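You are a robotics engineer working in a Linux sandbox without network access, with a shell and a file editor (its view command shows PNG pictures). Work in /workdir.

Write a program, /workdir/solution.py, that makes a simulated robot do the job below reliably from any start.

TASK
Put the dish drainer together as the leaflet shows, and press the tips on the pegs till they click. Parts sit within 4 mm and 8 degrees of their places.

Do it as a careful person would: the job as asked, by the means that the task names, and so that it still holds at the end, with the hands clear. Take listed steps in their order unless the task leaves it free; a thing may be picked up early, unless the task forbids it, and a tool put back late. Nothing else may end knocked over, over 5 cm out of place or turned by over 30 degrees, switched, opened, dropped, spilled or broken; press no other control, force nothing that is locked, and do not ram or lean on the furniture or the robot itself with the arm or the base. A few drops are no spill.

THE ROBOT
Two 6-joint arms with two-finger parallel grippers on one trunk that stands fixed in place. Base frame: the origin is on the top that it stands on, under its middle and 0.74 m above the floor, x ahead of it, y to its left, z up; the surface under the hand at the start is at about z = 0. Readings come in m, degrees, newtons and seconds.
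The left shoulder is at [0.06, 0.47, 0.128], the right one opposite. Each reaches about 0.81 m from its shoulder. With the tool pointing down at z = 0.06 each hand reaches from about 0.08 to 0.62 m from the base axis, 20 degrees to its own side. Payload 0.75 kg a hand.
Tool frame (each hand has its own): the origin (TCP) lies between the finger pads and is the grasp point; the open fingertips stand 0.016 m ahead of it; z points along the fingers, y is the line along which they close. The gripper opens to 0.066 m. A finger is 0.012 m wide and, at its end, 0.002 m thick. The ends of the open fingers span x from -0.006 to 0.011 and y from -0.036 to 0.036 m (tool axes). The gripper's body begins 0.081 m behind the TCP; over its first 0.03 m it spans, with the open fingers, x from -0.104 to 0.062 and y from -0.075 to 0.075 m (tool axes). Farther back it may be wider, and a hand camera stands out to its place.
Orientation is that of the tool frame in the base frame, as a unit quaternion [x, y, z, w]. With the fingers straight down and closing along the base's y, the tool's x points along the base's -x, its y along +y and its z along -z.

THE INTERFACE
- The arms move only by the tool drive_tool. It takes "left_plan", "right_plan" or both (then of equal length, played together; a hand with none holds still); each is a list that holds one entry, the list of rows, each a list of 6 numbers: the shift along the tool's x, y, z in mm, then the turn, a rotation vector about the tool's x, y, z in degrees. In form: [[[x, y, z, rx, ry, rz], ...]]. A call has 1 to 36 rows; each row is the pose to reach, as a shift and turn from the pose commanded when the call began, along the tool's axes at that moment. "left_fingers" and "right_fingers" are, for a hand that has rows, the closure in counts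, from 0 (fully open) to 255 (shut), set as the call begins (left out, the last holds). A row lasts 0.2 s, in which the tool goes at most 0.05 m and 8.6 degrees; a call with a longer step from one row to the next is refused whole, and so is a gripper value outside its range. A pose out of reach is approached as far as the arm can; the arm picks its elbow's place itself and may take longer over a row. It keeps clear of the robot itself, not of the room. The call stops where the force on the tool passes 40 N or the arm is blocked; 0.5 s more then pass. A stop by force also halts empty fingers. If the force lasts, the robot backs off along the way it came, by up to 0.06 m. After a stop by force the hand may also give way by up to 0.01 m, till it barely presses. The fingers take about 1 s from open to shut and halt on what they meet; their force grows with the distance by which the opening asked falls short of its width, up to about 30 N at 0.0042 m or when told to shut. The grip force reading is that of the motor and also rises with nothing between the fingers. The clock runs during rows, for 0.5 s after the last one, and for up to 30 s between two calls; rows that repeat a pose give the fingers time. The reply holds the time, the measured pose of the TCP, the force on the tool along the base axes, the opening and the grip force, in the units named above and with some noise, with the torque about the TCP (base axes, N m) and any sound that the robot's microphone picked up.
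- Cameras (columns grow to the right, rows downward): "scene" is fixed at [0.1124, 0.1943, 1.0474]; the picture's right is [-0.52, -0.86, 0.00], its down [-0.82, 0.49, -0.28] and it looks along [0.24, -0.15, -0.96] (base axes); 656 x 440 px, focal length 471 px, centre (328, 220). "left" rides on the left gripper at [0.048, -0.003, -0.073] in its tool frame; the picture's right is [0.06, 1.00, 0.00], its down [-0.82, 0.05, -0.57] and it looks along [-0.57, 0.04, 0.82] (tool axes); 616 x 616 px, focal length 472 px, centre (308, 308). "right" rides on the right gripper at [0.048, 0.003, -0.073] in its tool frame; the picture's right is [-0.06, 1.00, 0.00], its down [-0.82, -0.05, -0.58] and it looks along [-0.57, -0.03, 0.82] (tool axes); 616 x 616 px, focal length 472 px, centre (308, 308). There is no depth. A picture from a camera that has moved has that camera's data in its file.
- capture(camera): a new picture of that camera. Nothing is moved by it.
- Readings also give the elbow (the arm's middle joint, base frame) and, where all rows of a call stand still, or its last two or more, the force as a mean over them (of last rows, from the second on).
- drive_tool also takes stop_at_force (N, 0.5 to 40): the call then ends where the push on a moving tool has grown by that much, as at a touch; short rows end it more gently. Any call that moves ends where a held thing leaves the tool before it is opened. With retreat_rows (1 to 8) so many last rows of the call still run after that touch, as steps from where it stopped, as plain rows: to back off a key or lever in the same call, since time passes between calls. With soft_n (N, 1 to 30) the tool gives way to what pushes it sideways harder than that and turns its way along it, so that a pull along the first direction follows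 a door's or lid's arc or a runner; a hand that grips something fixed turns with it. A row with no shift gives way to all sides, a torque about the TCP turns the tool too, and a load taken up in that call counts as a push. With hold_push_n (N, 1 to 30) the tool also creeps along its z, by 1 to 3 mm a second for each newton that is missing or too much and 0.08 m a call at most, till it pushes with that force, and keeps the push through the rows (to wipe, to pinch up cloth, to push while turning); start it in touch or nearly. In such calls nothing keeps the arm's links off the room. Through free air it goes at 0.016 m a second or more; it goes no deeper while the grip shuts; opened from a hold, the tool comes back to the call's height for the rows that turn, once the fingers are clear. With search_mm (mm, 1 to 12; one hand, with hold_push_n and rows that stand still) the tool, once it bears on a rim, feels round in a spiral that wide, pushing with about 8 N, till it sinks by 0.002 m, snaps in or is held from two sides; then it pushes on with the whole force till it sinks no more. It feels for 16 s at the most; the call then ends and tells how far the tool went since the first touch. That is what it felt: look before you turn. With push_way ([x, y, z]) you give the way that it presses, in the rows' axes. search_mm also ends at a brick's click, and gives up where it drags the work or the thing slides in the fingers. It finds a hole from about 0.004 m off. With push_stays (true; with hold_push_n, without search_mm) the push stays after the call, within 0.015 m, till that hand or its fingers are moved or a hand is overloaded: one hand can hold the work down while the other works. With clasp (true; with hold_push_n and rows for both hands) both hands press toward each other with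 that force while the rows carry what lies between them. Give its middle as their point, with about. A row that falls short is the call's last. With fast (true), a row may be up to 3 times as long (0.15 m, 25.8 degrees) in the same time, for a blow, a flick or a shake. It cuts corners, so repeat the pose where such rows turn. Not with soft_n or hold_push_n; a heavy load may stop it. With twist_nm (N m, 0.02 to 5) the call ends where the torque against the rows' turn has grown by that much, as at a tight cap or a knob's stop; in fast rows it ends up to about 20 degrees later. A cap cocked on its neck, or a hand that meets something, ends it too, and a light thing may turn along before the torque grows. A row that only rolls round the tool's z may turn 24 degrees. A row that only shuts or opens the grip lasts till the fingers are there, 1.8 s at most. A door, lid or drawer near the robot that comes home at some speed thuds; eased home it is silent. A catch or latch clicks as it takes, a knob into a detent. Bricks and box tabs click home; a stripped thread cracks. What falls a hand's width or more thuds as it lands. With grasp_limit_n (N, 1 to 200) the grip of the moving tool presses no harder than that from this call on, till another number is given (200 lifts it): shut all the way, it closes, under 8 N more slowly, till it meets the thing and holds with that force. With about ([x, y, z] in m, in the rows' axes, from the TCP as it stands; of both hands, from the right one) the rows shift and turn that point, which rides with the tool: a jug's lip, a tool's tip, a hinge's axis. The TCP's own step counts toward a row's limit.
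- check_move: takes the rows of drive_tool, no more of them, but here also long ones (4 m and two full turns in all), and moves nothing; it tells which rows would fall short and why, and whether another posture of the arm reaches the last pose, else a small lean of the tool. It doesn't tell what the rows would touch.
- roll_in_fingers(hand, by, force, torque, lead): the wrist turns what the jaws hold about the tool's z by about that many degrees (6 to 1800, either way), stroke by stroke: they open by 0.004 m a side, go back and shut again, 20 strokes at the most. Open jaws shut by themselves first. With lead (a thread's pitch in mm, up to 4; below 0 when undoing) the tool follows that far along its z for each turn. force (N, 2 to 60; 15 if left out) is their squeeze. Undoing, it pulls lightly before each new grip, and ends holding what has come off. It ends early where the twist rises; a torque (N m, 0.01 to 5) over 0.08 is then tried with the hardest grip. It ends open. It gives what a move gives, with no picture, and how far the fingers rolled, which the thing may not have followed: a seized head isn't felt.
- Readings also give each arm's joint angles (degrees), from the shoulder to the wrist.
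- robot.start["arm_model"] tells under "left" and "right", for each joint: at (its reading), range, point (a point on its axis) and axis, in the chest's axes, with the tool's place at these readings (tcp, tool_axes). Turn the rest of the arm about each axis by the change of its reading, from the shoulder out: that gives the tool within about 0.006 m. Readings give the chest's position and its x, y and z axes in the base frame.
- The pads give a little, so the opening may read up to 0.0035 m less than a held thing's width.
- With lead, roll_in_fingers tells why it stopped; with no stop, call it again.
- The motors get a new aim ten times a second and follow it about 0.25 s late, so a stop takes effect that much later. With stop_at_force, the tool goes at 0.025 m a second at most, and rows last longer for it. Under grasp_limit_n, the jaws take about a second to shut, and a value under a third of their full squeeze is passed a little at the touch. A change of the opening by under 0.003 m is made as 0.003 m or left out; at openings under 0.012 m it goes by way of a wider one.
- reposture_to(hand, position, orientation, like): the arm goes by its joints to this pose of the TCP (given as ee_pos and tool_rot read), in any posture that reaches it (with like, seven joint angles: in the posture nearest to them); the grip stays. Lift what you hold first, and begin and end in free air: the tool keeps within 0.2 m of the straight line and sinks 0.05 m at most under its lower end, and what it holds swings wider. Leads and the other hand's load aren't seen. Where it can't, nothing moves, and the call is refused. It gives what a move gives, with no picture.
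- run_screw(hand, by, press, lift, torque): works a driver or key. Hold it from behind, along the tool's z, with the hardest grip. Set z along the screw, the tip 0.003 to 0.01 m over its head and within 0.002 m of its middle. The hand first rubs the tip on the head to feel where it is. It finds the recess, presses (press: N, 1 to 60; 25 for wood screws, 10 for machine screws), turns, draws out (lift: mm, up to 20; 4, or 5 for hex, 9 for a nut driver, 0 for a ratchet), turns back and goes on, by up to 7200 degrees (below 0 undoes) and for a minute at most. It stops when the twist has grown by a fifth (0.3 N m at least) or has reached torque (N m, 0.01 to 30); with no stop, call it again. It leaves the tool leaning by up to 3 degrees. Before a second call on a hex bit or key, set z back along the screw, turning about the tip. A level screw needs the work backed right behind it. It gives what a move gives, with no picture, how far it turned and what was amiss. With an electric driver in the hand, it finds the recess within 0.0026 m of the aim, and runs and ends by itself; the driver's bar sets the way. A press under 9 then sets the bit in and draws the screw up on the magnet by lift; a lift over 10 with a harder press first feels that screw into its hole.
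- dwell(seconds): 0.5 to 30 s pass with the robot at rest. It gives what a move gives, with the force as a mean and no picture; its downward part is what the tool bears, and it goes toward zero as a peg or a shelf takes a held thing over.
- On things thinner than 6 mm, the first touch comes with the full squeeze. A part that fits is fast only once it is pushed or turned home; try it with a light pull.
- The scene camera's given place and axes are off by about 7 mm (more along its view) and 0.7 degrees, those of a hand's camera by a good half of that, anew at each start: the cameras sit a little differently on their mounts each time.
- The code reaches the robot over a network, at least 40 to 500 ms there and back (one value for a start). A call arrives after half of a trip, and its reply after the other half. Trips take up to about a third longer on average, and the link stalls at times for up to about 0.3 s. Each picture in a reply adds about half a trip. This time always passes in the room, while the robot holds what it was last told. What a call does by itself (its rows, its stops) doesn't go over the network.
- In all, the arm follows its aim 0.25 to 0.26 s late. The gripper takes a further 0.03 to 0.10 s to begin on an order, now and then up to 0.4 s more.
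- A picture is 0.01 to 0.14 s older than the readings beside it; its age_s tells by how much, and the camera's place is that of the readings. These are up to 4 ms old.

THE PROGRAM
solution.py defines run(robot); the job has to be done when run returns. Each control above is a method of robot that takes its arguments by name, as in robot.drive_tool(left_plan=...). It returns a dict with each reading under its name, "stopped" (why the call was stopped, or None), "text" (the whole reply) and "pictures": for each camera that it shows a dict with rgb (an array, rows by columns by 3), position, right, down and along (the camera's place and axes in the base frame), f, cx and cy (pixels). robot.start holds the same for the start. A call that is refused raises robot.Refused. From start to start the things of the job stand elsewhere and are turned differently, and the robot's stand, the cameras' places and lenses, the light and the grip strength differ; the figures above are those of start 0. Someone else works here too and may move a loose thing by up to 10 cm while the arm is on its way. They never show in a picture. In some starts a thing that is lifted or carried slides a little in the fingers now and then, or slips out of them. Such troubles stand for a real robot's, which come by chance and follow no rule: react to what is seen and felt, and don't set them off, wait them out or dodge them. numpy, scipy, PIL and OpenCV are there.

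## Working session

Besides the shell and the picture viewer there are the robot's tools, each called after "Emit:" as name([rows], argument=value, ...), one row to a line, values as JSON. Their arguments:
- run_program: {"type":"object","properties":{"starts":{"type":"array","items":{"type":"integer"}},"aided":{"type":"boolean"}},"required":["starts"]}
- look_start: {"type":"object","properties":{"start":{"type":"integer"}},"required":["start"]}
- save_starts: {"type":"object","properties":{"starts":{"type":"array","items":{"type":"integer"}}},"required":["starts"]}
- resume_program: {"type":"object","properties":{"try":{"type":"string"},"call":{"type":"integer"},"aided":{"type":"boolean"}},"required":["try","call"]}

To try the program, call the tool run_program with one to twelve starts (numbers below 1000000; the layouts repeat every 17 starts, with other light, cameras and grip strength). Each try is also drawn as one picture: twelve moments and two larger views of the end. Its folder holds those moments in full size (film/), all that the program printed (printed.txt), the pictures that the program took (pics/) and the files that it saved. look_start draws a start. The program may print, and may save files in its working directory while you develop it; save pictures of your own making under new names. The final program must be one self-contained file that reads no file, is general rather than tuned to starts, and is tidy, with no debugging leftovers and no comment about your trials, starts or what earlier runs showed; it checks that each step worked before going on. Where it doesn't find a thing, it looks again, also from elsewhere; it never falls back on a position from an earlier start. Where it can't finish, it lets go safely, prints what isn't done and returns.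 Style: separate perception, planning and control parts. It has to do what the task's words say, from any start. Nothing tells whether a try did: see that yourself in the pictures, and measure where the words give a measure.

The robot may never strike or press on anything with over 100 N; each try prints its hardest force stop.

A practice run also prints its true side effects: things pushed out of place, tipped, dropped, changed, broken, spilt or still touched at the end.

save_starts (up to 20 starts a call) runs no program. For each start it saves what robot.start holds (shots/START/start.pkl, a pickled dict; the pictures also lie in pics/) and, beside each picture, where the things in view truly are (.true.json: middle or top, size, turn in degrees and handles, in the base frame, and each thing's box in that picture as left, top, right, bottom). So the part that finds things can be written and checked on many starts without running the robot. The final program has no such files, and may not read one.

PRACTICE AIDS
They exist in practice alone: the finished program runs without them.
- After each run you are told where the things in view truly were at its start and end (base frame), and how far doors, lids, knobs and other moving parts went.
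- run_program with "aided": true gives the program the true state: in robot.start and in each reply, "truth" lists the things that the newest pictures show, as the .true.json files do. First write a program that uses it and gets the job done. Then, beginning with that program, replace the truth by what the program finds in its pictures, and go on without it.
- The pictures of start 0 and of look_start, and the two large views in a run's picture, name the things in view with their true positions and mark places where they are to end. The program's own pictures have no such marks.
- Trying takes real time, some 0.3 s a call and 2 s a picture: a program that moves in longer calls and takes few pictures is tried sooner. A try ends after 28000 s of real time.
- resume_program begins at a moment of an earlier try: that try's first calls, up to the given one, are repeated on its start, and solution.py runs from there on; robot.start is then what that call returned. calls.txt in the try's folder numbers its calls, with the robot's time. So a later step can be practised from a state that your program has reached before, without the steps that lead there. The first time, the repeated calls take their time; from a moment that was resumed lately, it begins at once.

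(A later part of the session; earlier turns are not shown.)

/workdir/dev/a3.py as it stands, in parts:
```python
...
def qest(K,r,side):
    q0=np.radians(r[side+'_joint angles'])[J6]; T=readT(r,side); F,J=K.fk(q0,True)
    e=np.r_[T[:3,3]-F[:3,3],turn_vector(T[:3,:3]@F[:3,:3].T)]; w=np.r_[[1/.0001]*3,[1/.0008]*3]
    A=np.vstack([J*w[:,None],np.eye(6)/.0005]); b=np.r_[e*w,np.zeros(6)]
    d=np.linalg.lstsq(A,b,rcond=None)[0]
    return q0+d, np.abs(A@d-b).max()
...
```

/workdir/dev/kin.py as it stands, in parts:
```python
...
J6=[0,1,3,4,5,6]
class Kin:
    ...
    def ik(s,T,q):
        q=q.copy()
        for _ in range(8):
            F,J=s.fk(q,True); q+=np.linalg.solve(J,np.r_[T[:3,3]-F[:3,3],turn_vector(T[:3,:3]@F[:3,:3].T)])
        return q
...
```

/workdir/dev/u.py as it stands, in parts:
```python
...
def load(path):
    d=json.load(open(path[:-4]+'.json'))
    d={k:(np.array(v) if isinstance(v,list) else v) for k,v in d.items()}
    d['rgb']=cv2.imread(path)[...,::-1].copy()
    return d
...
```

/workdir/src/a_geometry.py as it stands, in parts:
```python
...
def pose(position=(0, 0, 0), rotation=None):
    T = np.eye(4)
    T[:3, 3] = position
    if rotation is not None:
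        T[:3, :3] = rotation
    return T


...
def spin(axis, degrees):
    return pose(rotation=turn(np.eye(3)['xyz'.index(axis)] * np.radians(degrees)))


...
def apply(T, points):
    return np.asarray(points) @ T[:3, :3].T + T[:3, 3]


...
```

```bash
cd /workdir; cat src/c_vision.py dev/lib.py dev/u.py dev/xlib.py dev/kin.py
```

```text
# ======================================================================================
# Perception 1: matching a shape's edges to one picture.
# ======================================================================================

def sample(image, uv):
    uv = np.asarray(uv, np.float32)
    flat = uv.reshape(-1, 2)
    padded = np.zeros((-(-len(flat) // 1024) * 1024, 2), np.float32)
    padded[:len(flat)] = flat
    values = cv2.remap(image, padded.reshape(-1, 1024, 2), None, cv2.INTER_LINEAR)
    return values.reshape((-1,) + image.shape[2:])[:len(flat)].reshape(uv.shape[:-1] + image.shape[2:])


class Shot:
    """A picture, its pinhole camera and its colour gradients relative to the local brightness."""

    def __init__(self, picture):
        self.rgb = np.asarray(picture['rgb'])[..., :3]
        self.f, self.centre = picture['f'], np.array([picture['cx'] - 0.5, picture['cy'] - 0.5])
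        self.size = np.array(self.rgb.shape[1::-1])
        axes = np.c_[picture['right'], picture['down'], picture['along']]
        self.given = pose(picture['position'], Rotation.from_matrix(axes).as_matrix())
        self.up = self.given[2, :3]
        self.blocked = np.zeros(self.rgb.shape[:2], np.uint8)
        self.smooth = cv2.GaussianBlur(self.rgb.astype(np.float32), (0, 0), 0.8)
        self.gx = cv2.Sobel(self.smooth, cv2.CV_32F, 1, 0) / 8
        self.gy = cv2.Sobel(self.smooth, cv2.CV_32F, 0, 1) / 8
        self.level = cv2.GaussianBlur(self.smooth.mean(2), (0, 0), 1.5) + 25
        slope = np.hypot(self.gx.mean(2), self.gy.mean(2)) / self.level
        self.noise = max(0.004, 1.6 * float(np.median(slope)))
        self.fields = {}

    def project(self, Q):
        return self.centre + self.f * Q[..., :2] / np.maximum(Q[..., 2:], 1e-3)

    def ray(self, uv):
        uv = np.asarray(uv, float)
        return np.concatenate([(uv - self.centre) / self.f, np.ones(uv.shape[:-1] + (1,))], -1)

    def shows(self, Q, border=3):
        uv = self.project(Q)
        inside = (Q[..., 2] > 0.02) & (uv > border).all(-1) & (uv < self.size - 1 - border).all(-1)
        at = np.where(inside[..., None], uv, 0).astype(int)
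        return inside & (self.blocked[at[..., 1], at[..., 0]] == 0)

    def firmness(self, slope):
        """How surely a gradient of this size is an edge, from 0 to 1."""
        x = np.maximum(slope - self.noise, 0) / 0.014
        return x / (1 + x)

    def field(self, blur):
        """Edge directions as doubled angles, so that clutter cancels when it is blurred."""
        if blur not in self.fields:
            xx, yy, xy = ((a * b).mean(2) for a, b in ((self.gx, self.gx), (self.gy, self.gy), (self.gx, self.gy)))
            gain = self.firmness(np.sqrt(xx + yy) / self.level) / (xx + yy + 1e-9)
            field = np.dstack([gain * (xx - yy), gain * 2 * xy]) * (self.blocked == 0)[..., None]
            self.fields[blur] = cv2.GaussianBlur(field.astype(np.float32), (0, 0), blur) * max(1.0, blur / 1.8)
        return self.fields[blur]


class Edges:
    """The edge samples of a shape that a picture shows. covers: (shape, pose) of what may hide them."""

    def __init__(self, shot, shape, M, covers=(), most=900, whole=False):
        i, hue, unsigned = shape.edges(M, shot.up)
        Q = apply(M, shape.points[i])
        along = shape.tangents[i] @ M[:3, :3].T * shape.span[i, None]
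        length = np.linalg.norm(shot.project(Q + along / 2) - shot.project(Q - along / 2), axis=1)
        keep = np.flatnonzero((Q[:, 2] > 0.02) if whole else shot.shows(Q))
        spacing = max(2.5, np.minimum(length[keep], 8).sum() / most)
        marks = np.floor(np.cumsum(np.minimum(length[keep], spacing)) / spacing)
        keep = keep[np.diff(marks, prepend=0) > 0]
        for cover, place in ((shape, M), *covers):
            keep = keep[~cover.hides(place, Q[keep])]
        self.shot, self.points, self.tangents = shot, shape.points[i[keep]], shape.tangents[i[keep]]
        self.hue, self.unsigned = hue[keep].astype(np.float32), unsigned[keep].astype(np.float32)
        self.length = np.clip(length[keep], spacing, max(spacing, 8))

    def __len__(self):
        return len(self.points)

    def linear(self, M):
        """Pixels, unit normals, and the pixels' travel along these for a small motion of the shape."""
        R, Q = M[:3, :3], apply(M, self.points)
        uv = self.shot.project(Q)
        t = unit(self.shot.project(Q + self.tangents @ R.T * 1e-4) - uv)
        n = np.c_[-t[:, 1], t[:, 0]]
        depth = np.maximum(Q[:, 2:], 1e-3)
        push = np.c_[n, -(n * Q[:, :2] / depth).sum(1)] * self.shot.f / depth @ R
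        return uv, n, np.c_[push, np.cross(self.points, push)]

    def candidates(self, uv, n, reach):
        """Offsets along the normals of the steps that the picture has there, and their firmness."""
        shot, s = self.shot, np.arange(-reach - 1, reach + 2)
        t = np.c_[n[:, 1], -n[:, 0]]
        line = uv[:, None] + s[:, None] * n[:, None]
        strip = line + np.array([-1.3, 0, 1.3])[:, None, None, None] * t[:, None]
        gx, gy = sample(shot.gx, strip).mean(0), sample(shot.gy, strip).mean(0)
        across = gx * n[:, None, :1] + gy * n[:, None, 1:]
        aslant = np.abs((gx * t[:, None, :1] + gy * t[:, None, 1:]).mean(2))
        step = (np.maximum((across * self.hue[:, None]).sum(2), 0) + self.unsigned[:, None] * np.abs(across.mean(2)))
        a, b, c = step[:, :-2], step[:, 1:-1], step[:, 2:]
        slope = (b - 0.7 * aslant[:, 1:-1]) / np.maximum(sample(shot.level, line[:, 1:-1]), 25)
        firm = shot.firmness(slope) * ((b >= a) & (b > c)) * (sample(shot.blocked, line[:, 1:-1]) == 0)
        offset = s[1:-1] + np.clip(0.5 * (a - c) / np.minimum(a - 2 * b + c, -1e-6), -0.5, 0.5)
        best = np.argsort(-firm, 1)[:, :max(2, int(reach * 0.7))]
        return np.take_along_axis(offset, best, 1), np.take_along_axis(firm, best, 1)

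    def scan(self, poses, blur):
        """The mean edge evidence at each of many poses near the one that these edges were taken at."""
        M = np.median(poses, 0)
        _, n, _ = self.linear(pose(M[:3, 3], Rotation.from_matrix(M[:3, :3]).as_matrix()))
        facing = np.c_[n[:, 0] ** 2 - n[:, 1] ** 2, 2 * n[:, 0] * n[:, 1]] * (self.length / self.length.sum())[:, None]
        Q = self.points.astype(np.float32) @ poses[:, :3, :3].transpose(0, 2, 1).astype(np.float32)
        uv = self.shot.project(Q + poses[:, None, :3, 3].astype(np.float32))
        return np.einsum('hpk,pk->h', sample(self.shot.field(blur), uv), facing.astype(np.float32))


class Match:
    """A fitted pose M. information and pull: what the picture alone says about a small motion from it.

    score: the share of the shown edges that were found; seen: their length in pixels."""

    def __init__(self, M, information=np.zeros((6, 6)), pull=np.zeros(6), score=0.0, seen=0.0, strain=0.0):
        self.M, self.information, self.pull = M, information, pull
        self.score, self.seen, self.strain = score, seen, strain


EDGE_RUN = 30.0  # pixels of edge that count as one independent measurement


def refine(shot, shape, start, expected, covariance, covers=(), widths=(4.0, 2.5, 1.5, 0.9, 0.6)):
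    """Fits a pose near start, held toward the expected one; matches are soft and narrow step by step."""
    M, stiffness, edges = start, np.linalg.inv(covariance), None
    for k, width in enumerate(widths):
        if k in (0, len(widths) - 2):
            edges = Edges(shot, shape, M, covers, 400 if k < len(widths) - 2 else 900)
        if len(edges) < 8:
            return Match(start)
        uv, n, J = edges.linear(M)
        offsets, firm = edges.candidates(uv, n, int(3 * width + 1.5))
        away, step = step_of(inverse(expected) @ M), np.zeros(6)
        for _ in range(8):
            share = firm ** 2 * np.exp(-0.5 * ((offsets - (J @ step)[:, None]) / width) ** 2)
            total = share.sum(1)
            target = (share * offsets).sum(1) / (total + 1e-12)
            weight = total / (total + 0.12) * edges.length / EDGE_RUN / (0.35 + 0.25 * width) ** 2
            information = J.T @ (J * weight[:, None])
            step = np.linalg.solve(information + stiffness, J.T @ (weight * target) - stiffness @ away)
        M = M @ motion(step)
    found = (firm * np.exp(-0.5 * ((offsets - (J @ step)[:, None]) / 0.8) ** 2)).max(1)
    away = away + step
    return Match(M, information, J.T @ (weight * (target - J @ step)),
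                 float(found @ edges.length / edges.length.sum()), float(edges.length.sum()),
                 float(away @ stiffness @ away))


def locate(shot, shape, expected, covariance, covers=(), tries=3):
    """Finds a shape anywhere that the covariance of its expected pose allows."""
    edges = Edges(shot, shape, expected, covers, 160)
    if len(edges) < 8:
        return Match(expected)
    uv, _, J = edges.linear(expected)
    _, _, J_along = Edges.linear(turned_edges(edges, expected), expected)
    root = np.linalg.cholesky(covariance)
    travel = root.T @ (J.T @ J + J_along.T @ J_along) @ root / len(edges)
    sizes, modes = np.linalg.eigh(travel)
    sizes = np.sqrt(np.maximum(sizes, 0))
    starts = [expected]
    if sizes[-1] > 1.5:
        spacing = 2.5
        while np.prod(2 * np.floor(3 * sizes / spacing) + 1) > 9000:
            spacing *= 1.15
        ticks = [np.arange(-(3 * s // spacing), 3 * s // spacing + 1) * spacing / max(s, 1e-9) for s in sizes]
        grid = np.stack(np.meshgrid(*ticks), -1).reshape(-1, 6)
        grid = grid[(grid ** 2).sum(1) < 14]
        steps = grid @ (root @ modes).T
        moves = np.tile(np.eye(4), (len(steps), 1, 1))
        moves[:, :3, :3], moves[:, :3, 3] = Rotation.from_rotvec(steps[:, 3:]).as_matrix(), steps[:, :3]
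        merit = edges.scan(expected @ moves, 1.5 if spacing < 3.5 else 2.5 if spacing < 6 else 4.0)
        merit -= 0.002 * (grid ** 2).sum(1)
        starts = []
        while len(starts) < tries and np.isfinite(merit.max()):
            best = merit.argmax()
            starts.append(expected @ moves[best])
            merit[np.linalg.norm((grid - grid[best]) * sizes, axis=1) < 2.2 * spacing] = -np.inf
    matches = [refine(shot, shape, start, expected, covariance, covers) for start in starts]
    return max(matches, key=lambda m: m.score * min(1.0, m.seen / edges.length.sum()) ** 0.5 - 0.002 * m.strain)


def turned_edges(edges, M):
    """The same samples with tangents at right angles in the picture, to measure travel along the edges."""
    other = copy.copy(edges)
    other.tangents = unit(np.cross(edges.tangents, edges.points - inverse(M)[:3, 3]))
    return other
import glob,os
os.environ.setdefault('OMP_NUM_THREADS','1')
from u import *
for _f in sorted(glob.glob('/workdir/src/*.py')): exec(compile(open(_f).read(),_f,'exec'))
def overlay(shot,items,k=1,gam=.7,covers=()):
    im=cv2.resize((255*(shot.rgb/255.)**gam).astype('u1'),None,fx=k,fy=k,interpolation=cv2.INTER_CUBIC)
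    for j,(shape,M) in enumerate(items):
        e=Edges(shot,shape,M,[it for i,it in enumerate(items) if i!=j]+list(covers),1200)
        for u,v in (shot.project(apply(M,e.points))+.5)*k-.5: cv2.circle(im,(int(round(u)),int(round(v))),0 if k<2 else 1,[(255,0,0),(0,160,255),(255,0,255),(255,255,0)][j%4],-1)
    return im
import numpy as np, cv2, json, glob, pickle
from scipy.spatial.transform import Rotation as Rot
np.set_printoptions(precision=4, suppress=True, linewidth=200)
def load(path):
    d=json.load(open(path[:-4]+'.json'))
    d={k:(np.array(v) if isinstance(v,list) else v) for k,v in d.items()}
    d['rgb']=cv2.imread(path)[...,::-1].copy()
    return d
def camT(p):
    T=np.eye(4); T[:3,:3]=Rot.from_matrix(np.c_[p['right'],p['down'],p['along']]).as_matrix(); T[:3,3]=p['position']; return T
def flat(x,y,yaw,z=0):
    T=np.eye(4); T[:3,:3]=Rot.from_euler('z',yaw,degrees=True).as_matrix(); T[:3,3]=x,y,z; return T
def proj(p,M,P):
    Q=P@M[:3,:3].T+M[:3,3]
    return np.stack([p['cx']+p['f']*Q[...,0]/Q[...,2],p['cy']+p['f']*Q[...,1]/Q[...,2]],-1)
def rectify(p,M,z,xr,yr,res):
    X,Y=np.meshgrid(np.arange(xr[0],xr[1],res),np.arange(yr[1],yr[0],-res))
    uv=proj(p,M,np.stack([X,Y,X*0+z],-1)).astype('f4')
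    return cv2.remap(p['rgb'],uv[...,0],uv[...,1],cv2.INTER_CUBIC)
def save(im,name='a'):
    cv2.imwrite(f'/workdir/v/{name}.png',im[...,::-1] if im.ndim==3 else im)
def grid(ims,cols):
    h=max(i.shape[0] for i in ims); w=max(i.shape[1] for i in ims)
    W=np.zeros((h*((len(ims)+cols-1)//cols),w*min(cols,len(ims)),3),'u1')
    for k,i in enumerate(ims):
        if i.ndim==2: i=np.dstack([i]*3)
        W[k//cols*h:k//cols*h+i.shape[0],k%cols*w:k%cols*w+i.shape[1]]=i
    return W
import numpy as np, pickle, json, time
from scipy.spatial.transform import Rotation as Rot
np.set_printoptions(precision=4, suppress=True, linewidth=200)
DOWN = np.array([[-1.,0,0],[0,1,0],[0,0,-1]])
def Rz(a): return Rot.from_euler('z',a,degrees=True).as_matrix()
def Ry(a): return Rot.from_euler('y',a,degrees=True).as_matrix()
def Rx(a): return Rot.from_euler('x',a,degrees=True).as_matrix()
class Arm:
    def __init__(s, robot, name):
        s.robot, s.name = robot, name
        s.upd(robot.start); s.cp, s.cR = s.p.copy(), s.R.copy()
    def upd(s, r):
        s.r = r
        s.p = np.array(r[s.name+'_ee_pos']); s.R = Rot.from_quat(r[s.name+'_tool_rot']).as_matrix()
    def rows(s, p, R, step=0.03, ang=7, hold=0):
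        d = s.cR.T@(np.array(p)-s.cp); rv = Rot.from_matrix(s.cR.T@R).as_rotvec(degrees=True)
        n = int(max(1, np.ceil(np.linalg.norm(d)/step), np.ceil(np.linalg.norm(rv)/ang)))
        rows = [list(np.r_[d*1000*(i+1)/n, rv*(i+1)/n]) for i in range(n)]
        return rows + [rows[-1]]*hold
    def go(s, p, R=None, fingers=None, step=0.03, ang=7, hold=0, **kw):
        R = s.cR if R is None else R
        rows = s.rows(p, R, step, ang, hold)
        a = {s.name+'_plan': [[[float(x) for x in r] for r in rows]]}
        if fingers is not None: a[s.name+'_fingers'] = int(fingers)
        r = s.robot.drive_tool(**a, **kw)
        s.cp, s.cR = np.array(p,float), R
        s.upd(r)
        if r['stopped'] or np.linalg.norm(s.p-s.cp)>0.025:
            print('SHORT:', [l for l in r['text'].split('\n') if not l.startswith(('left_','right_','chest'))]); s.cp, s.cR = s.p.copy(), s.R.copy()
        e = Rot.from_matrix(s.R@s.cR.T).as_rotvec(degrees=True)
        print(s.name, 't %.1f'%r['t'], 'cmd', s.cp, 'err mm', np.round((s.p-s.cp)*1000,1), 'deg', np.round(e,1), 'F', r[s.name+'_force'], 'gap', r[s.name+'_finger_gap'], r['stopped'])
        return r
from m2 import *
J6=[0,1,3,4,5,6]
class Kin:
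    def __init__(s,m,chest=(0,0,.128)):
        s.at=np.radians(m['at'])[J6]; s.pt=np.array(m['point'])[J6]+chest; s.ax=unit(np.array(m['axis'])[J6])
        s.T0=pose(np.array(m['tcp'])+chest,Rot.from_matrix(np.array(m['tool_axes']).T).as_matrix())
    def fk(s,q,jac=False):
        T=np.eye(4); J=[]
        for a,p,d in zip(s.ax,s.pt,q-s.at):
            J.append((apply(T,p),T[:3,:3]@a)); R=turn(a*d); T=T@pose(p-R@p,R)
        T=T@s.T0
        if jac: return T,np.array([np.r_[np.cross(a,T[:3,3]-p),a] for p,a in J]).T
        return T
    def ik(s,T,q):
        q=q.copy()
        for _ in range(8):
            F,J=s.fk(q,True); q+=np.linalg.solve(J,np.r_[T[:3,3]-F[:3,3],turn_vector(T[:3,:3]@F[:3,:3].T)])
        return q
def readT(r,s): return pose(r[s+'_ee_pos'],Rot.from_quat(r[s+'_tool_rot']).as_matrix())
```

View /workdir/start0/pics/000_scene.png

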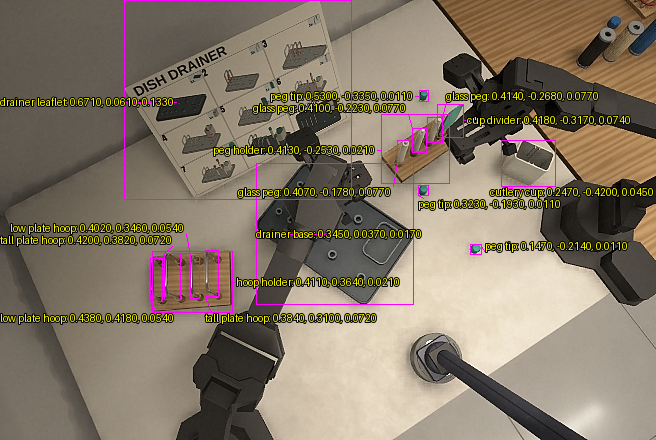

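View /workdir/start0/pics/000_left.png

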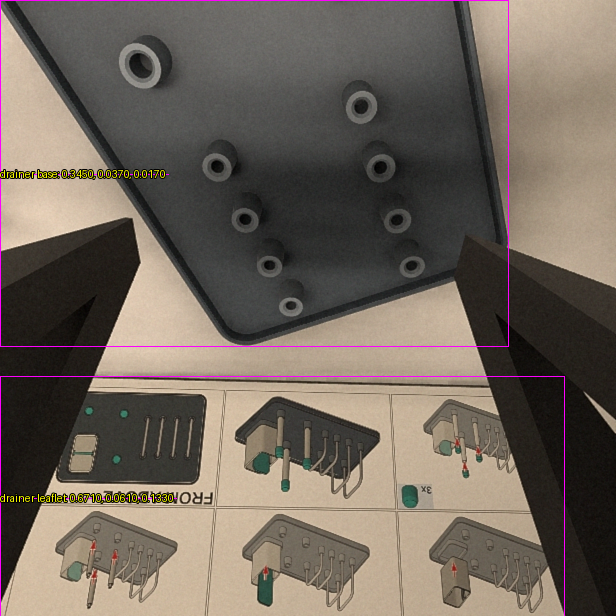

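```bash
cd /workdir; python -c "
import pickle,json
d=pickle.load(open('shots/0/start.pkl','rb'))
print(d.keys())
print(d['arm_model'])
print({k:v for k,v in d['pictures']['left'].items() if k!='rgb'})
"; ls shots/0 shots/0/pics; cat shots/0/pics/*scene.true.json | head -c 2500; cat dev/e1.py; cat dev/a3.py
```

```text
dict_keys(['stopped', 'text', 't', 'left_ee_pos', 'left_tool_rot', 'left_force', 'left_ft_torque', 'left_finger_gap', 'left_grip_force', 'left_joint angles', 'left_elbow', 'right_ee_pos', 'right_tool_rot', 'right_force', 'right_ft_torque', 'right_finger_gap', 'right_grip_force', 'right_joint angles', 'right_elbow', 'chest position', 'chest axes', 'pictures', 'arm_model'])
{'left': {'at': [54.93, 32.27, 0.0, 45.96, 0.04, 103.2, 54.52], 'range': [[-175.0, 175.0], [-104.0, 70.0], [0.0, 0.0], [2.0, 178.0], [-175.0, 175.0], [-105.0, 126.0], [-175.0, 175.0]], 'point': [[0.06, 0.47, -0.048], [0.06, 0.47, 0.0], [0.06, 0.47, 0.0], [0.181, 0.2977, 0.2219], [0.2934, 0.1374, 0.2627], [0.3497, 0.0573, 0.2831], [0.3481, 0.0594, 0.1784]], 'axis': [[0.0, 0.0, -1.0], [0.8185, 0.5745, 0.0], [0.0, 0.0, 0.0], [0.8185, 0.5745, 0.0], [-0.5625, 0.8013, -0.204], [0.8186, 0.5744, -0.0006], [0.0148, -0.02, 0.9997]], 'slides': [False, False, False, False, False, False, False], 'tcp': [0.3468, 0.0613, 0.0834], 'tool_axes': [[-0.9999, 0.0065, 0.0142], [0.0068, 0.9998, 0.0199], [-0.014, 0.02, -0.9997]]}, 'right': {'at': [49.18, -0.87, 0.0, 78.87, 0.03, 103.19, 48.91], 'range': [[-175.0, 175.0], [-104.0, 70.0], [0.0, 0.0], [2.0, 178.0], [-175.0, 175.0], [-105.0, 126.0], [-175.0, 175.0]], 'point': [[0.06, -0.47, -0.048], [0.06, -0.47, 0.0], [0.06, -0.47, 0.0], [0.0959, -0.4284, 0.3009], [0.2238, -0.2803, 0.3425], [0.2877, -0.2063, 0.3633], [0.2863, -0.2079, 0.2586]], 'axis': [[0.0, 0.0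, 1.0], [-0.7568, 0.6536, 0.0], [0.0, 0.0, 0.0], [-0.7568, 0.6536, 0.0], [0.6393, 0.7403, 0.208], [-0.7569, 0.6535, 0.0006], [-0.0139, -0.0152, -0.9998]], 'slides': [False, False, False, False, False, False, False], 'tcp': [0.285, -0.2093, 0.1636], 'tool_axes': [[-0.9999, -0.004, 0.0132], [-0.0042, 0.9999, -0.0152], [-0.0131, -0.0152, -0.9998]]}}
{'position': array([0.2991, 0.0572, 0.2862]), 'right': array([-0.054 ,  0.9984,  0.0188]), 'down': array([0.8235, 0.034 , 0.5662]), 'along': array([ 0.5647,  0.0461, -0.8241]), 'f': 471.8, 'cx': 308.0, 'cy': 308.0, 'age_s': 0.024}
shots/0:
pics
start.pkl

shots/0/pics:
000_left.json
000_left.png
000_left.true.json
000_right.json
000_right.png
000_right.true.json
000_scene.json
000_scene.png
000_scene.true.json
{"time_s": 0.0, "things": [{"name": "drainer base", "centre": [0.345, 0.037, 0.017], "size": [0.31, 0.2, 0.034], "yaw": -157.0, "tilt": 0, "foot_top_z": [0.0, 0.034], "box": [256, 163, 413, 304]}, {"name": "tall plate hoop", "centre": [0.42, 0.382, 0.072], "size": [0.006, 0.087, 0.109], "yaw": -116.0, "tilt": 0, "foot_top_z": [0.018, 0.127], "box": [164, 253, 180, 299]}, {"name": "tall plate hoop", "centre": [0.384, 0.31, 0.072], "size": [0.006, 0.087, 0.109], "yaw": -116.0, "tilt": 0, "foot_top_z": [0.018, 0.127], "box": [205, 250, 218, 296]}, {"name": "low plate hoop", "centre": [0.438, 0.418, 0.054], "size": [0.006, 0.087, 0.072], "yaw": -116.0, "tilt": 0, "foot_top_z": [0.018, 0.09], "box": [150, 258, 162, 301]}, {"name": "low plate hoop", "centre": [0.402, 0.346, 0.054], "size": [0.006, 0.087, 0.072], "yaw": -116.0, "tilt": 0, "foot_top_z": [0.018, 0.09], "box": [190, 255, 199, 298]}, {"name": "glass peg", "centre": [0.407, -0.178, 0.077], "size": [0.016, 0.016, 0.118], "yaw": -85.0, "tilt": 0, "foot_top_z": [0.018, 0.136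], "box": [397, 140, 409, 163]}, {"name": "glass peg", "centre": [0.41, -0.223, 0.077], "size": [0.016, 0.016, 0.118], "yaw": -85.0, "tilt": 0, "foot_top_z": [0.018, 0.136], "box": [412, 128, 426, 152]}, {"name": "glass peg", "centre": [0.414, -0.268, 0.077], "size": [0.016, 0.016, 0.118], "yaw": -85.0, "tilt": 0, "foot_top_z": [0.018, 0.136], "box": [427, 117, 442, 142]}, {"name": "cutlery cup", "centre": [0.247, -0.42, 0.045], "size": [0.052, 0.08, 0.09], "yaw": 122.0, "tilt": 0, "foot_top_z": [0.0, 0.09], "box": [501, 140, 555, 186]}, {"name": "cup divider", "centre": [0.418, -0.317, 0.074], "size": [0.045, 0.004, 0.112], "yaw": -85.0, "tilt": 0, "foot_top_z": [0.018, 0.13], "box": [437, 104, 463, 137]}, {"name": "peg tip", "centre": [0.147, -0.214, 0.011], "size": [0.02, 0.02, 0.022], "yaw": -70.0, "tilt": 0, "foot_top_z": [0.0, 0.022], "box": [470, 244, 481, 254]}, {"name": "peg tip", "centre": [0.323, -0.193, 0.011], "size": [0.02, 0.02, 0.022], "yaw": 118.0, "tilt": 0, "foot_top_z": [0.0, 0.022], "box": [418, 185, 428, 195]}, {"name": "peg tip", "centre": [0.53, -0.335, 0.011], "size": [0.02, 0.02, 0.022], "yaw": 127.0, "tilt": 0, "foot_top_z": [0.0, 0.022], "box": [419, 90, 428, 101]}, {"name": "peg holder", "centre": [0.413, -0.253, 0.021], "size": [0.19, 0.08, 0.042], "yaw": -85.0, "tilt": 0, "foot_top_z": [0.0, 0.042], "box": [381, 114, 449, 183]}, {"name": "drainer leaflet", "centre": [0.671, 0.061, 0.133], "size": [0.42, LOG=[]
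def rec(A,tag,cam=None):
    d=dict(tag=tag,side=A.name,cp=A.cp.copy(),cR=A.cR.copy(),r={k:v for k,v in A.r.items() if k not in('pictures',)})
    if cam: d['pic']=A.robot.capture(camera=cam)['pictures'][cam]
    LOG.append(d)
J6=[0,1,3,4,5,6]
class Kin:
    def __init__(s,m,chest=(0,0,.128)):
        s.at=np.radians(m['at'])[J6]; s.pt=np.array(m['point'])[J6]+chest; s.ax=np.array(m['axis'])[J6]; s.ax/=np.linalg.norm(s.ax,axis=1)[:,None]
        s.p0=np.array(m['tcp'])+chest; s.R0=Rot.from_matrix(np.array(m['tool_axes']).T).as_matrix()
    def fk(s,q):
        R=np.eye(3); t=np.zeros(3)
        for a,p,d in zip(s.ax,s.pt,q-s.at):
            Q=Rot.from_rotvec(a*d).as_matrix(); t=t+R@(p-Q@p); R=R@Q
        return R@s.p0+t,R@s.R0
    def ik(s,p,R,q):
        from scipy.optimize import least_squares
        def f(q):
            a,B=s.fk(q); return np.r_[a-p,Rot.from_matrix(B@R.T).as_rotvec()]
        return least_squares(f,q,xtol=1e-12).x
def run(robot):
    L, R = Arm(robot,'left'), Arm(robot,'right')
    L.go([0.25,0.25,0.25],DOWN)
    L.go([0.25,0.14,0.19],Rz(-90)@Ry(-50)@DOWN)
    for yaw in (0,45,90,135):
        R.go([0.25,-0.13,0.13],Rz(yaw)@DOWN,hold=3); rec(R,'grip','left')
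    R.go([0.25,-0.45,0.25],Rz(45)@DOWN)
    K=Kin(robot.start['arm_model']['left'])
    L.go([0.30,0.08,0.17],Rz(-40)@DOWN); rec(L,'settle')
    for k in range(8):
        L.upd(robot.dwell(seconds=0.5)); rec(L,'settle')
    q=K.ik(L.cp,L.cR,np.radians(L.r['left_joint angles'])[J6])
    step=np.radians([.05,.1,.1,.05,.05,.05])
    for sg in (1,-1):
        for k in range(32):
            q=q+sg*step; L.go(*K.fk(q)); rec(L,'step%d'%sg)
    pickle.dump((robot.start['arm_model'],LOG),open('log.pkl','wb'))
from kin import Kin,J6,readT
from lib import *
from scipy.optimize import least_squares
out=pickle.load(open('cal.pkl','rb'))
def qest(K,r,side):
    q0=np.radians(r[side+'_joint angles'])[J6]; T=readT(r,side); F,J=K.fk(q0,True)
    e=np.r_[T[:3,3]-F[:3,3],turn_vector(T[:3,:3]@F[:3,:3].T)]; w=np.r_[[1/.0001]*3,[1/.0008]*3]
    A=np.vstack([J*w[:,None],np.eye(6)/.0005]); b=np.r_[e*w,np.zeros(6)]
    d=np.linalg.lstsq(A,b,rcond=None)[0]
    return q0+d, np.abs(A@d-b).max()
def grav(K,q):
    T,J=K.fk(q,True); Tn=np.eye(4); pts=[];axs=[]
    for a,p,d in zip(K.ax,K.pt,q-K.at):
        pts.append(apply(Tn,p)); axs.append(Tn[:3,:3]@a); R=turn(a*d); Tn=Tn@pose(p-R@p,R)
    masses=[((pts[1]+pts[2])/2,.8,1),(pts[3],.7,2),(apply(T,[-.015,0,-.11]),.9,5)]
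    return np.array([sum(m*9.81*np.cross(c-pts[j],[0,0,-1])@axs[j] for c,m,k in masses if k>=j) for j in range(6)])
if __name__=='__main__':
  for run,(am,W,rows) in out.items():
    for side in ('left','right'):
        K=Kin(am[side]); R=[r for r in rows if r['side']==side]
        Q=[qest(K,r['r'],side) for r in R]; fkerr=max(e for _,e in Q); Q=[q for q,_ in Q]
        Xs=np.array([step_of(inverse(K.fk(q))@r['given']) for q,r in zip(Q,R)]); X=motion(np.median(Xs,0))
        G=[grav(K,q) for q in Q]; E=[np.sign(K.ik(pose(r['cp'],r['cR']),q)-q) for q,r in zip(Q,R)]
        print(run,side,'fkerr',round(fkerr,1),'mount scatter',np.round(Xs.std(0)*1000,2))
        def res(x,use):
            o=[]
            for q,g,e,r in zip(Q,G,E,R):
                dq=x[:6]+x[15:21]*g*use[0]+x[21:27]*np.tanh(g/.05)*use[1]+x[27:33]*e*use[2]+x[33:39]*use[3]*(q-np.mean(Q,0))
                tool=K.fk(q+np.radians(dq))@motion(np.r_[x[6:9]*MM,np.radians(x[9:12])])
                meas=W@upright(x[12]*MM,x[13]*MM,x[14])@inverse(r['M'])@inverse(r['given'])@K.fk(q)
                d=step_of(inverse(tool)@meas); o.append(np.r_[d[:3]*1000,np.degrees(d[3:])*5])
            return np.array(o)
        for use in ((0,0,0,0),(1,0,0,0),(1,1,0,0),(1,1,1,0),(1,1,1,1)):
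            pr=np.r_[[.1]*6,[.05]*3,[.5]*3,1,1,1,[.2]*24]
            s=least_squares(lambda x:np.r_[res(x,use).ravel(),x*pr],np.zeros(39),max_nfev=6)
            e=res(s.x,use).std(0); print('  ',use,np.round(e[:3],2),np.round(e[3:]/5,2))
            if use==(1,1,0,0): print('       dq',s.x[:6].round(2),'mount',s.x[6:12].round(1),'sag',s.x[16:20].round(2),'play',s.x[22:27].round(2))
```

```bash
cd /workdir/dev; cat > t1.py <<'E'
from kin import Kin,J6,readT
from a3 import qest
from lib import *
am,L=pickle.load(open('../runs/007_start4/log.pkl','rb'))
K=Kin(am['left']); prev=None
for r in L:
    if r['side']!='left': continue
    q,_=qest(K,r['r'],'left'); qc=K.ik(pose(r['cp'],r['cR']),q)
    if prev is not None and (r['tag']!='settle'): print(r['tag'],np.round(np.degrees(q-prev),2),np.round(np.degrees(qc-q),2),r['r']['t'])
    prev=q
print(L[-1]['r']['text'])
E
python t1.py | awk 'NR<=14 || (NR>=30 && NR<=56) || NR>64'
```

```text
step1 [ 0.    0.08 -0.02  0.09  0.12 -0.  ] [ 0.32  0.74 -0.72 -0.04  0.38  0.29] 32.7
step1 [ 0.03  0.01 -0.   -0.02 -0.01  0.01] [ 0.35  0.83 -0.62  0.03  0.44  0.33] 33.5
step1 [ 0.08  0.41 -0.06  0.02  0.41  0.09] [ 0.32  0.51 -0.45  0.06  0.08  0.29] 34.3
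step1 [ 0.01  0.02 -0.01  0.   -0.02  0.  ] [ 0.36  0.6  -0.34  0.11  0.14  0.34] 35.1
step1 [ 0.05  0.01  0.02  0.09 -0.09  0.01] [ 0.35  0.69 -0.27  0.07  0.28  0.38] 35.9
step1 [ 0.05  0.21 -0.04  0.03  0.14  0.09] [ 0.36  0.58 -0.13  0.1   0.19  0.34] 36.7
step1 [ 0.05  0.02  0.01 -0.01 -0.05  0.02] [ 0.35  0.66 -0.03  0.15  0.29  0.37] 37.5
step1 [ 0.09  0.24  0.01 -0.01  0.16  0.1 ] [0.31 0.51 0.06 0.22 0.18 0.33] 38.3
step1 [ 0.18  0.15  0.06 -0.02  0.21  0.2 ] [0.17 0.46 0.1  0.29 0.02 0.18] 39.1
step1 [ 0.01  0.02  0.02  0.01 -0.19  0.  ] [0.22 0.54 0.17 0.33 0.26 0.23] 39.9
step1 [ 0.11  0.24  0.12  0.    0.12 -0.01] [0.16 0.41 0.15 0.38 0.19 0.29] 40.7
step1 [0.02 0.02 0.07 0.02 0.17 0.  ] [0.19 0.49 0.18 0.4  0.07 0.34] 41.5
step1 [ 0.08  0.07  0.02 -0.03  0.02  0.09] [0.17 0.52 0.26 0.49 0.1  0.29] 42.3
step1 [ 0.02  0.14  0.01  0.51  0.1  -0.01] [0.2  0.48 0.35 0.02 0.04 0.35] 43.1
step1 [-0.02  0.12  0.02  0.01 -0.01 -0.01] [ 0.16  0.32  0.48  0.41 -0.03  0.44] 56.0
step1 [ 0.04  0.02  0.05  0.1  -0.07  0.01] [0.18 0.41 0.53 0.36 0.09 0.48] 56.8
step1 [ 0.04  0.01  0.39  0.01 -0.1   0.21] [0.19 0.5  0.24 0.4  0.24 0.32] 57.7
step-1 [ 0.03  0.27 -0.03  0.07  0.49  0.25] [ 0.11  0.13  0.16  0.27 -0.3   0.01] 58.5
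step-1 [-0.01  0.01 -0.01  0.2  -0.    0.02] [ 0.07  0.02  0.07  0.03 -0.35 -0.06] 59.5
step-1 [-0.   -0.01 -0.03 -0.09 -0.52 -0.03] [ 0.02 -0.07 -0.    0.07  0.12 -0.08] 60.3
step-1 [-0.   -0.    0.01 -0.    0.01 -0.  ] [-0.03 -0.16 -0.11  0.02  0.06 -0.13] 61.1
step-1 [-0.    0.   -0.08  0.01 -0.09  0.01] [-0.07 -0.27 -0.13 -0.03  0.1  -0.19] 61.9
step-1 [ 0.03  0.01 -0.21 -0.04  0.26  0.  ] [-0.15 -0.38 -0.02 -0.05 -0.21 -0.24] 62.7
step-1 [-0.01  0.   -0.06 -0.    0.04 -0.  ] [-0.19 -0.48 -0.06 -0.09 -0.3  -0.29] 63.5
step-1 [-0.03 -0.03 -0.05  0.01 -0.23  0.03] [-0.21 -0.55 -0.11 -0.15 -0.12 -0.37] 64.3
step-1 [-0.11  0.02 -0.27  0.04  0.15 -0.1 ] [-0.15 -0.67  0.06 -0.24 -0.32 -0.31] 65.1
step-1 [ 0.01 -0.05  0.03 -0.48 -0.2  -0.09] [-0.21 -0.72 -0.07  0.19 -0.17 -0.28] 65.9
step-1 [-0.01 -0.01 -0.03  0.   -0.04 -0.  ] [-0.26 -0.8  -0.14  0.14 -0.18 -0.33] 66.7
step-1 [-0.01 -0.13 -0.11  0.05 -0.3  -0.03] [-0.3  -0.77 -0.13  0.04  0.07 -0.34] 67.5
step-1 [-0.17  0.01 -0.08  0.02  0.14 -0.16] [-0.18 -0.88 -0.15 -0.02 -0.12 -0.23] 68.3
step-1 [-0.01 -0.01 -0.22  0.02  0.18 -0.  ] [-0.22 -0.97 -0.03 -0.1  -0.35 -0.28] 69.1
step-1 [-0.01 -0.21 -0.13 -0.32 -0.42 -0.02] [-0.26 -0.86  0.    0.18  0.02 -0.31] 69.9
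step-1 [ 0.01 -0.02 -0.16  0.03  0.32  0.  ] [-0.33 -0.95  0.06  0.1  -0.35 -0.36] 70.7
step-1 [-0.14 -0.08 -0.05 -0.   -0.35 -0.11] [-0.24 -0.96  0.02  0.06 -0.05 -0.3 ] 71.5
step-1 [-0.01 -0.04  0.01  0.   -0.01 -0.08] [-0.28 -1.02 -0.1   0.   -0.09 -0.27] 72.3
step-1 [-0.15 -0.24 -0.06 -0.   -0.18 -0.11] [-0.17 -0.89 -0.14 -0.05  0.03 -0.21] 73.1
step-1 [-0.04 -0.02 -0.22  0.08  0.3  -0.08] [-0.18 -0.96 -0.01 -0.18 -0.32 -0.18] 73.9
step-1 [ 0.02 -0.32 -0.01 -0.39 -0.39  0.01] [-0.25 -0.75 -0.1   0.16  0.02 -0.24] 74.7
step-1 [-0.01 -0.04  0.    0.02  0.09 -0.  ] [-0.29 -0.8  -0.21  0.1  -0.11 -0.29] 75.5
step-1 [ 0.    0.01 -0.07  0.    0.11  0.  ] [-0.35 -0.91 -0.23  0.05 -0.27 -0.34] 76.3
step-1 [-0.18 -0.09  0.02  0.08 -0.17 -0.11] [-0.22 -0.92 -0.35 -0.08 -0.15 -0.28] 77.1
t: 83.5
left_ee_pos: [0.2983, 0.0801, 0.1617]
left_tool_rot: [0.341, 0.94, 0.006, -0.01]
left_force: [-1.5, 0.3, -4.0]
left_ft_torque: [-0.05, -0.08, 0.14]
left_finger_gap: 0.0659
left_grip_force: 0.1
left_joint angles: [58.6, 20.9, 0.0, 74.0, 0.1, 86.4, 18.6]
left_elbow: [0.1452, 0.331, 0.387]
right_ee_pos: [0.2481, -0.4501, 0.2488]
right_tool_rot: [-0.383, 0.924, 0.001, 0.007]
right_force: [0.2, -0.7, 0.3]
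right_ft_torque: [-0.01, -0.02, 0.02]
right_finger_gap: 0.0659
right_grip_force: 0.0
right_joint angles: [5.7, -32.5, 0.0, 115.7, 0.3, 96.1, -39.4]
right_elbow: [-0.0511, -0.4811, 0.4131]
left joints allow a turn about the tool's z of: [190.0, -150.0]
chest position: [-0.0, -0.0, 0.1279]
chest axes: [[1.0, 0.0, 0.0], [0.0, 1.0, 0.0], [0.0, 0.0, 1.0]]
```

```bash
cd /workdir
cat > src/a2_linkage.py <<'E'


def about(axis, angles):
    """Turns about one axis (0, 1 or 2) as poses, for an array of angles."""
    T = np.zeros(np.shape(angles) + (4, 4))
    i, j = (axis + 1) % 3, (axis + 2) % 3
    T[..., axis, axis] = T[..., 3, 3] = 1
    T[..., i, i] = T[..., j, j] = np.cos(angles)
    T[..., j, i] = np.sin(angles)
    T[..., i, j] = -T[..., j, i]
    return T


class Linkage:
    """An arm's kinematics, from the robot's model of it: waist, shoulder, elbow and a ball wrist."""

    AXES = (2, 1, 1, 0, 1, 0)
    FLANGE = spin('y', 90)

    def __init__(self, model, chest):
        at, limits, points, axes = (np.array(model[key], float)[[0, 1, 3, 4, 5, 6]]
                                    for key in ('at', 'range', 'point', 'axis'))
        self.shoulder, elbow, wrist = apply(chest, points[[1, 2, 4]])
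        self.first_tool = chest @ pose(model['tcp'], Rotation.from_matrix(np.array(model['tool_axes']).T).as_matrix())
        self.lengths = np.linalg.norm(np.diff([self.shoulder, elbow, wrist, self.first_tool[:3, 3]], axis=0), axis=1)
        self.links = [pose((length, 0, 0)) for length in (0, *self.lengths[:2], 0, self.lengths[2], 0)]
        self.limits = np.tile([-np.pi, np.pi], (6, 1))
        q = self.solve(self.first_tool)
        signs = np.sign((self.jacobian(q)[3:].T * (axes @ chest[:3, :3].T)).sum(1))
        limits = np.sort(q[:, None] + signs[:, None] * np.radians(limits - at[:, None]))
        self.limits = limits - 2 * np.pi * np.round(limits.mean(1, keepdims=True) / (2 * np.pi))

    def frames(self, q):
        """The frame at the far end of each joint's link; x runs along the link."""
        T, frames = pose(self.shoulder), []
        for k, axis in enumerate(self.AXES):
            T = T @ about(axis, q[..., k]) @ self.links[k]
            frames.append(T)
        return frames

    def tool(self, q):
        return self.frames(q)[-1] @ self.FLANGE

    def jacobian(self, q):
        """The tool's shift and turn along the base's axes for a turn of each joint."""
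        frames = self.frames(q)
        axes = np.array([T[:3, axis] for T, axis in zip(frames, self.AXES)])
        pivots = np.array([self.shoulder] + [T[:3, 3] for T in frames[:-1]])
        return np.vstack([np.cross(axes, frames[-1][:3, 3] - pivots).T, axes.T])

    def solve(self, T):
        """The joint angles, elbow up, for one tool pose or many; too far a pose gives a straight arm."""
        upper, fore, hand = self.lengths
        w = T[..., :3, 3] - hand * T[..., :3, 2] - self.shoulder
        bend = np.arccos(np.clip(((w ** 2).sum(-1) - upper ** 2 - fore ** 2) / (2 * upper * fore), -1, 1))
        waist = np.arctan2(w[..., 1], w[..., 0])
        lift = (-np.arctan2(w[..., 2], np.hypot(w[..., 0], w[..., 1]))
                - np.arctan2(fore * np.sin(bend), upper + fore * np.cos(bend)))
        R = np.swapaxes(about(2, waist) @ about(1, lift + bend), -1, -2) @ T @ self.FLANGE.T
        q = np.stack([waist, lift, bend, np.arctan2(R[..., 1, 0], -R[..., 2, 0]),
                      np.arccos(np.clip(R[..., 0, 0], -1, 1)), np.arctan2(R[..., 0, 1], R[..., 0, 2])], -1)
        middle = self.limits.mean(1)
        return (q - middle + np.pi) % (2 * np.pi) - np.pi + middle

    def room(self, q):
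        """How far the nearest joint is from its end, from a straight elbow or from a straight wrist."""
        ends = np.minimum(q - self.limits[:, 0], self.limits[:, 1] - q).min(-1)
        return np.minimum(ends, np.minimum(q[..., 2] - np.radians(16), q[..., 4] - np.radians(12)))
E
mv src/a_geometry.py src/a1_geometry.py
cd dev; cat > t2.py <<'E'
from lib import *
for s in range(17):
    d=pickle.load(open(f'../shots/{s}/start.pkl','rb'))
    for side in ('left','right'):
        L=Linkage(d['arm_model'][side],pose(d['chest position'],np.array(d['chest axes']).T))
        q=L.solve(L.first_tool)
        if s<1: print(np.degrees(L.limits).round(1).tolist(),L.lengths,np.abs(L.tool(q)-L.first_tool).max(),np.degrees(q).round(1),d[side+'_joint angles'])
        if s<17 and side=='left': print(s,end=' ')
        print(side,np.degrees(q).round(0),L.shoulder.round(3),end=' ')
    print(np.round(d['pictures']['scene']['position'],2))
E
python t2.py
```

```text
[[-175.0, 175.0], [-182.8, -8.8], [-9.2, 166.8], [-175.0, 175.0], [-105.0, 126.0], [-175.0, 175.0]] [0.3059 0.3    0.1998] 2.0003553591330103e-08 [-55.  -46.5  34.8  -0.  103.2 -54.6] [54.9, 32.3, 0.0, 46.0, 0.0, 103.2, 54.5]
0 left [-55. -47.  35.  -0. 103. -55.] [0.06  0.47  0.128] [[-175.0, 175.0], [-182.8, -8.8], [-9.2, 166.8], [-175.0, 175.0], [-105.0, 126.0], [-174.9, 175.1]] [0.3059 0.3    0.1997] 2.000217746989108e-08 [ 49.2 -79.7  67.7  -0.  103.2  49. ] [49.2, -0.9, 0.0, 78.9, 0.0, 103.2, 48.9]
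right [ 49. -80.  68.  -0. 103.  49.] [ 0.06  -0.47   0.128] [0.11 0.19 1.05]
1 left [-54. -49.  33.   0. 107. -54.] [0.06  0.47  0.128] right [ 30. -72.  73.  -0.  90.  30.] [ 0.06  -0.47   0.128] [0.11 0.19 1.07]
2 left [-51. -65.  64.  -0.  93. -51.] [0.06  0.47  0.128] right [ 41. -71.  72.  -0.  90.  40.] [ 0.06  -0.47   0.128] [0.13 0.25 1.08]
3 left [-53. -55.  49.  -0.  98. -53.] [0.06  0.47  0.128] right [ 41. -71.  71.   0.  90.  41.] [ 0.06  -0.47   0.128] [-0.62 -0.85  1.38]
4 left [-54. -54.  48.  -0.  98. -53.] [0.06  0.47  0.128] right [ 20. -72.  73.   0.  90.  20.] [ 0.06  -0.47   0.128] [-0.16 -0.13  1.32]
5 left [-63. -44.  30.  -0. 105. -63.] [0.06  0.47  0.128] right [ 14. -74.  71.   0.  94.  14.] [ 0.06  -0.47   0.128] [-0.43 -0.49  0.76]
6 left [-51. -66.  65.  -0.  92. -51.] [0.06  0.47  0.128] right [ 51. -67.  67.  -0.  92.  51.] [ 0.06  -0.47   0.128] [ 0.01 -0.73  0.75]
7 left [-61. -61.  46.   0. 106. -60.] [0.06  0.47  0.128] right [ 39. -77.  73.   0.  95.  39.] [ 0.06  -0.47   0.128] [0.09 0.07 1.08]
8 left [-54. -49.  40.  -0. 101. -54.] [0.06  0.47  0.128] right [ 50. -74.  64.   0. 101.  49.] [ 0.06  -0.47   0.128] [ 0.04 -0.24  1.04]
9 left [-57. -30.   3.   0. 117. -56.] [0.06  0.47  0.128] right [ 39. -76.  72.  -0.  95.  39.] [ 0.06  -0.47   0.128] [-0.05  0.44  1.34]
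10 left [-54. -50.  35.   0. 106. -54.] [0.06  0.47  0.128] right [ 33. -79.  75.   0.  95.  33.] [ 0.06  -0.47   0.128] [-0.02  0.17  1.03]
11 left [-51. -66.  65.   0.  92. -51.] [0.06  0.47  0.128] right [ 42. -67.  66.  -0.  92.  42.] [ 0.06  -0.47   0.128] [-0.08 -0.01  0.65]
12 left [-55. -44.  30.  -0. 105. -55.] [0.06  0.47  0.128] right [-54. -77.  71.  -0.  97. -54.] [ 0.06  -0.47   0.128] [ 0.03 -0.1   1.23]
13 left [-54. -48.  33.  -0. 106. -54.] [0.06  0.47  0.128] right [ 49. -79.  61.  -0. 109.  49.] [ 0.06  -0.47   0.128] [-0.09 -0.13  1.06]
14 left [-54. -51.  43.   0. 100. -54.] [0.06  0.47  0.128] right [ 40. -74.  72.  -0.  94.  40.] [ 0.06  -0.47   0.128] [-0.13 -0.17  1.39]
15 left [-55. -47.  36.  -0. 103. -55.] [0.06  0.47  0.128] right [ 42. -68.  68.   0.  91.  41.] [ 0.06  -0.47   0.128] [-0.05 -0.81  1.13]
16 left [-51. -68.  58.  -0. 102. -50.] [0.06  0.47  0.128] right [ 50. -72.  63.   0. 100.  50.] [ 0.06  -0.47   0.128] [-0.03 -0.91  1.05]
```

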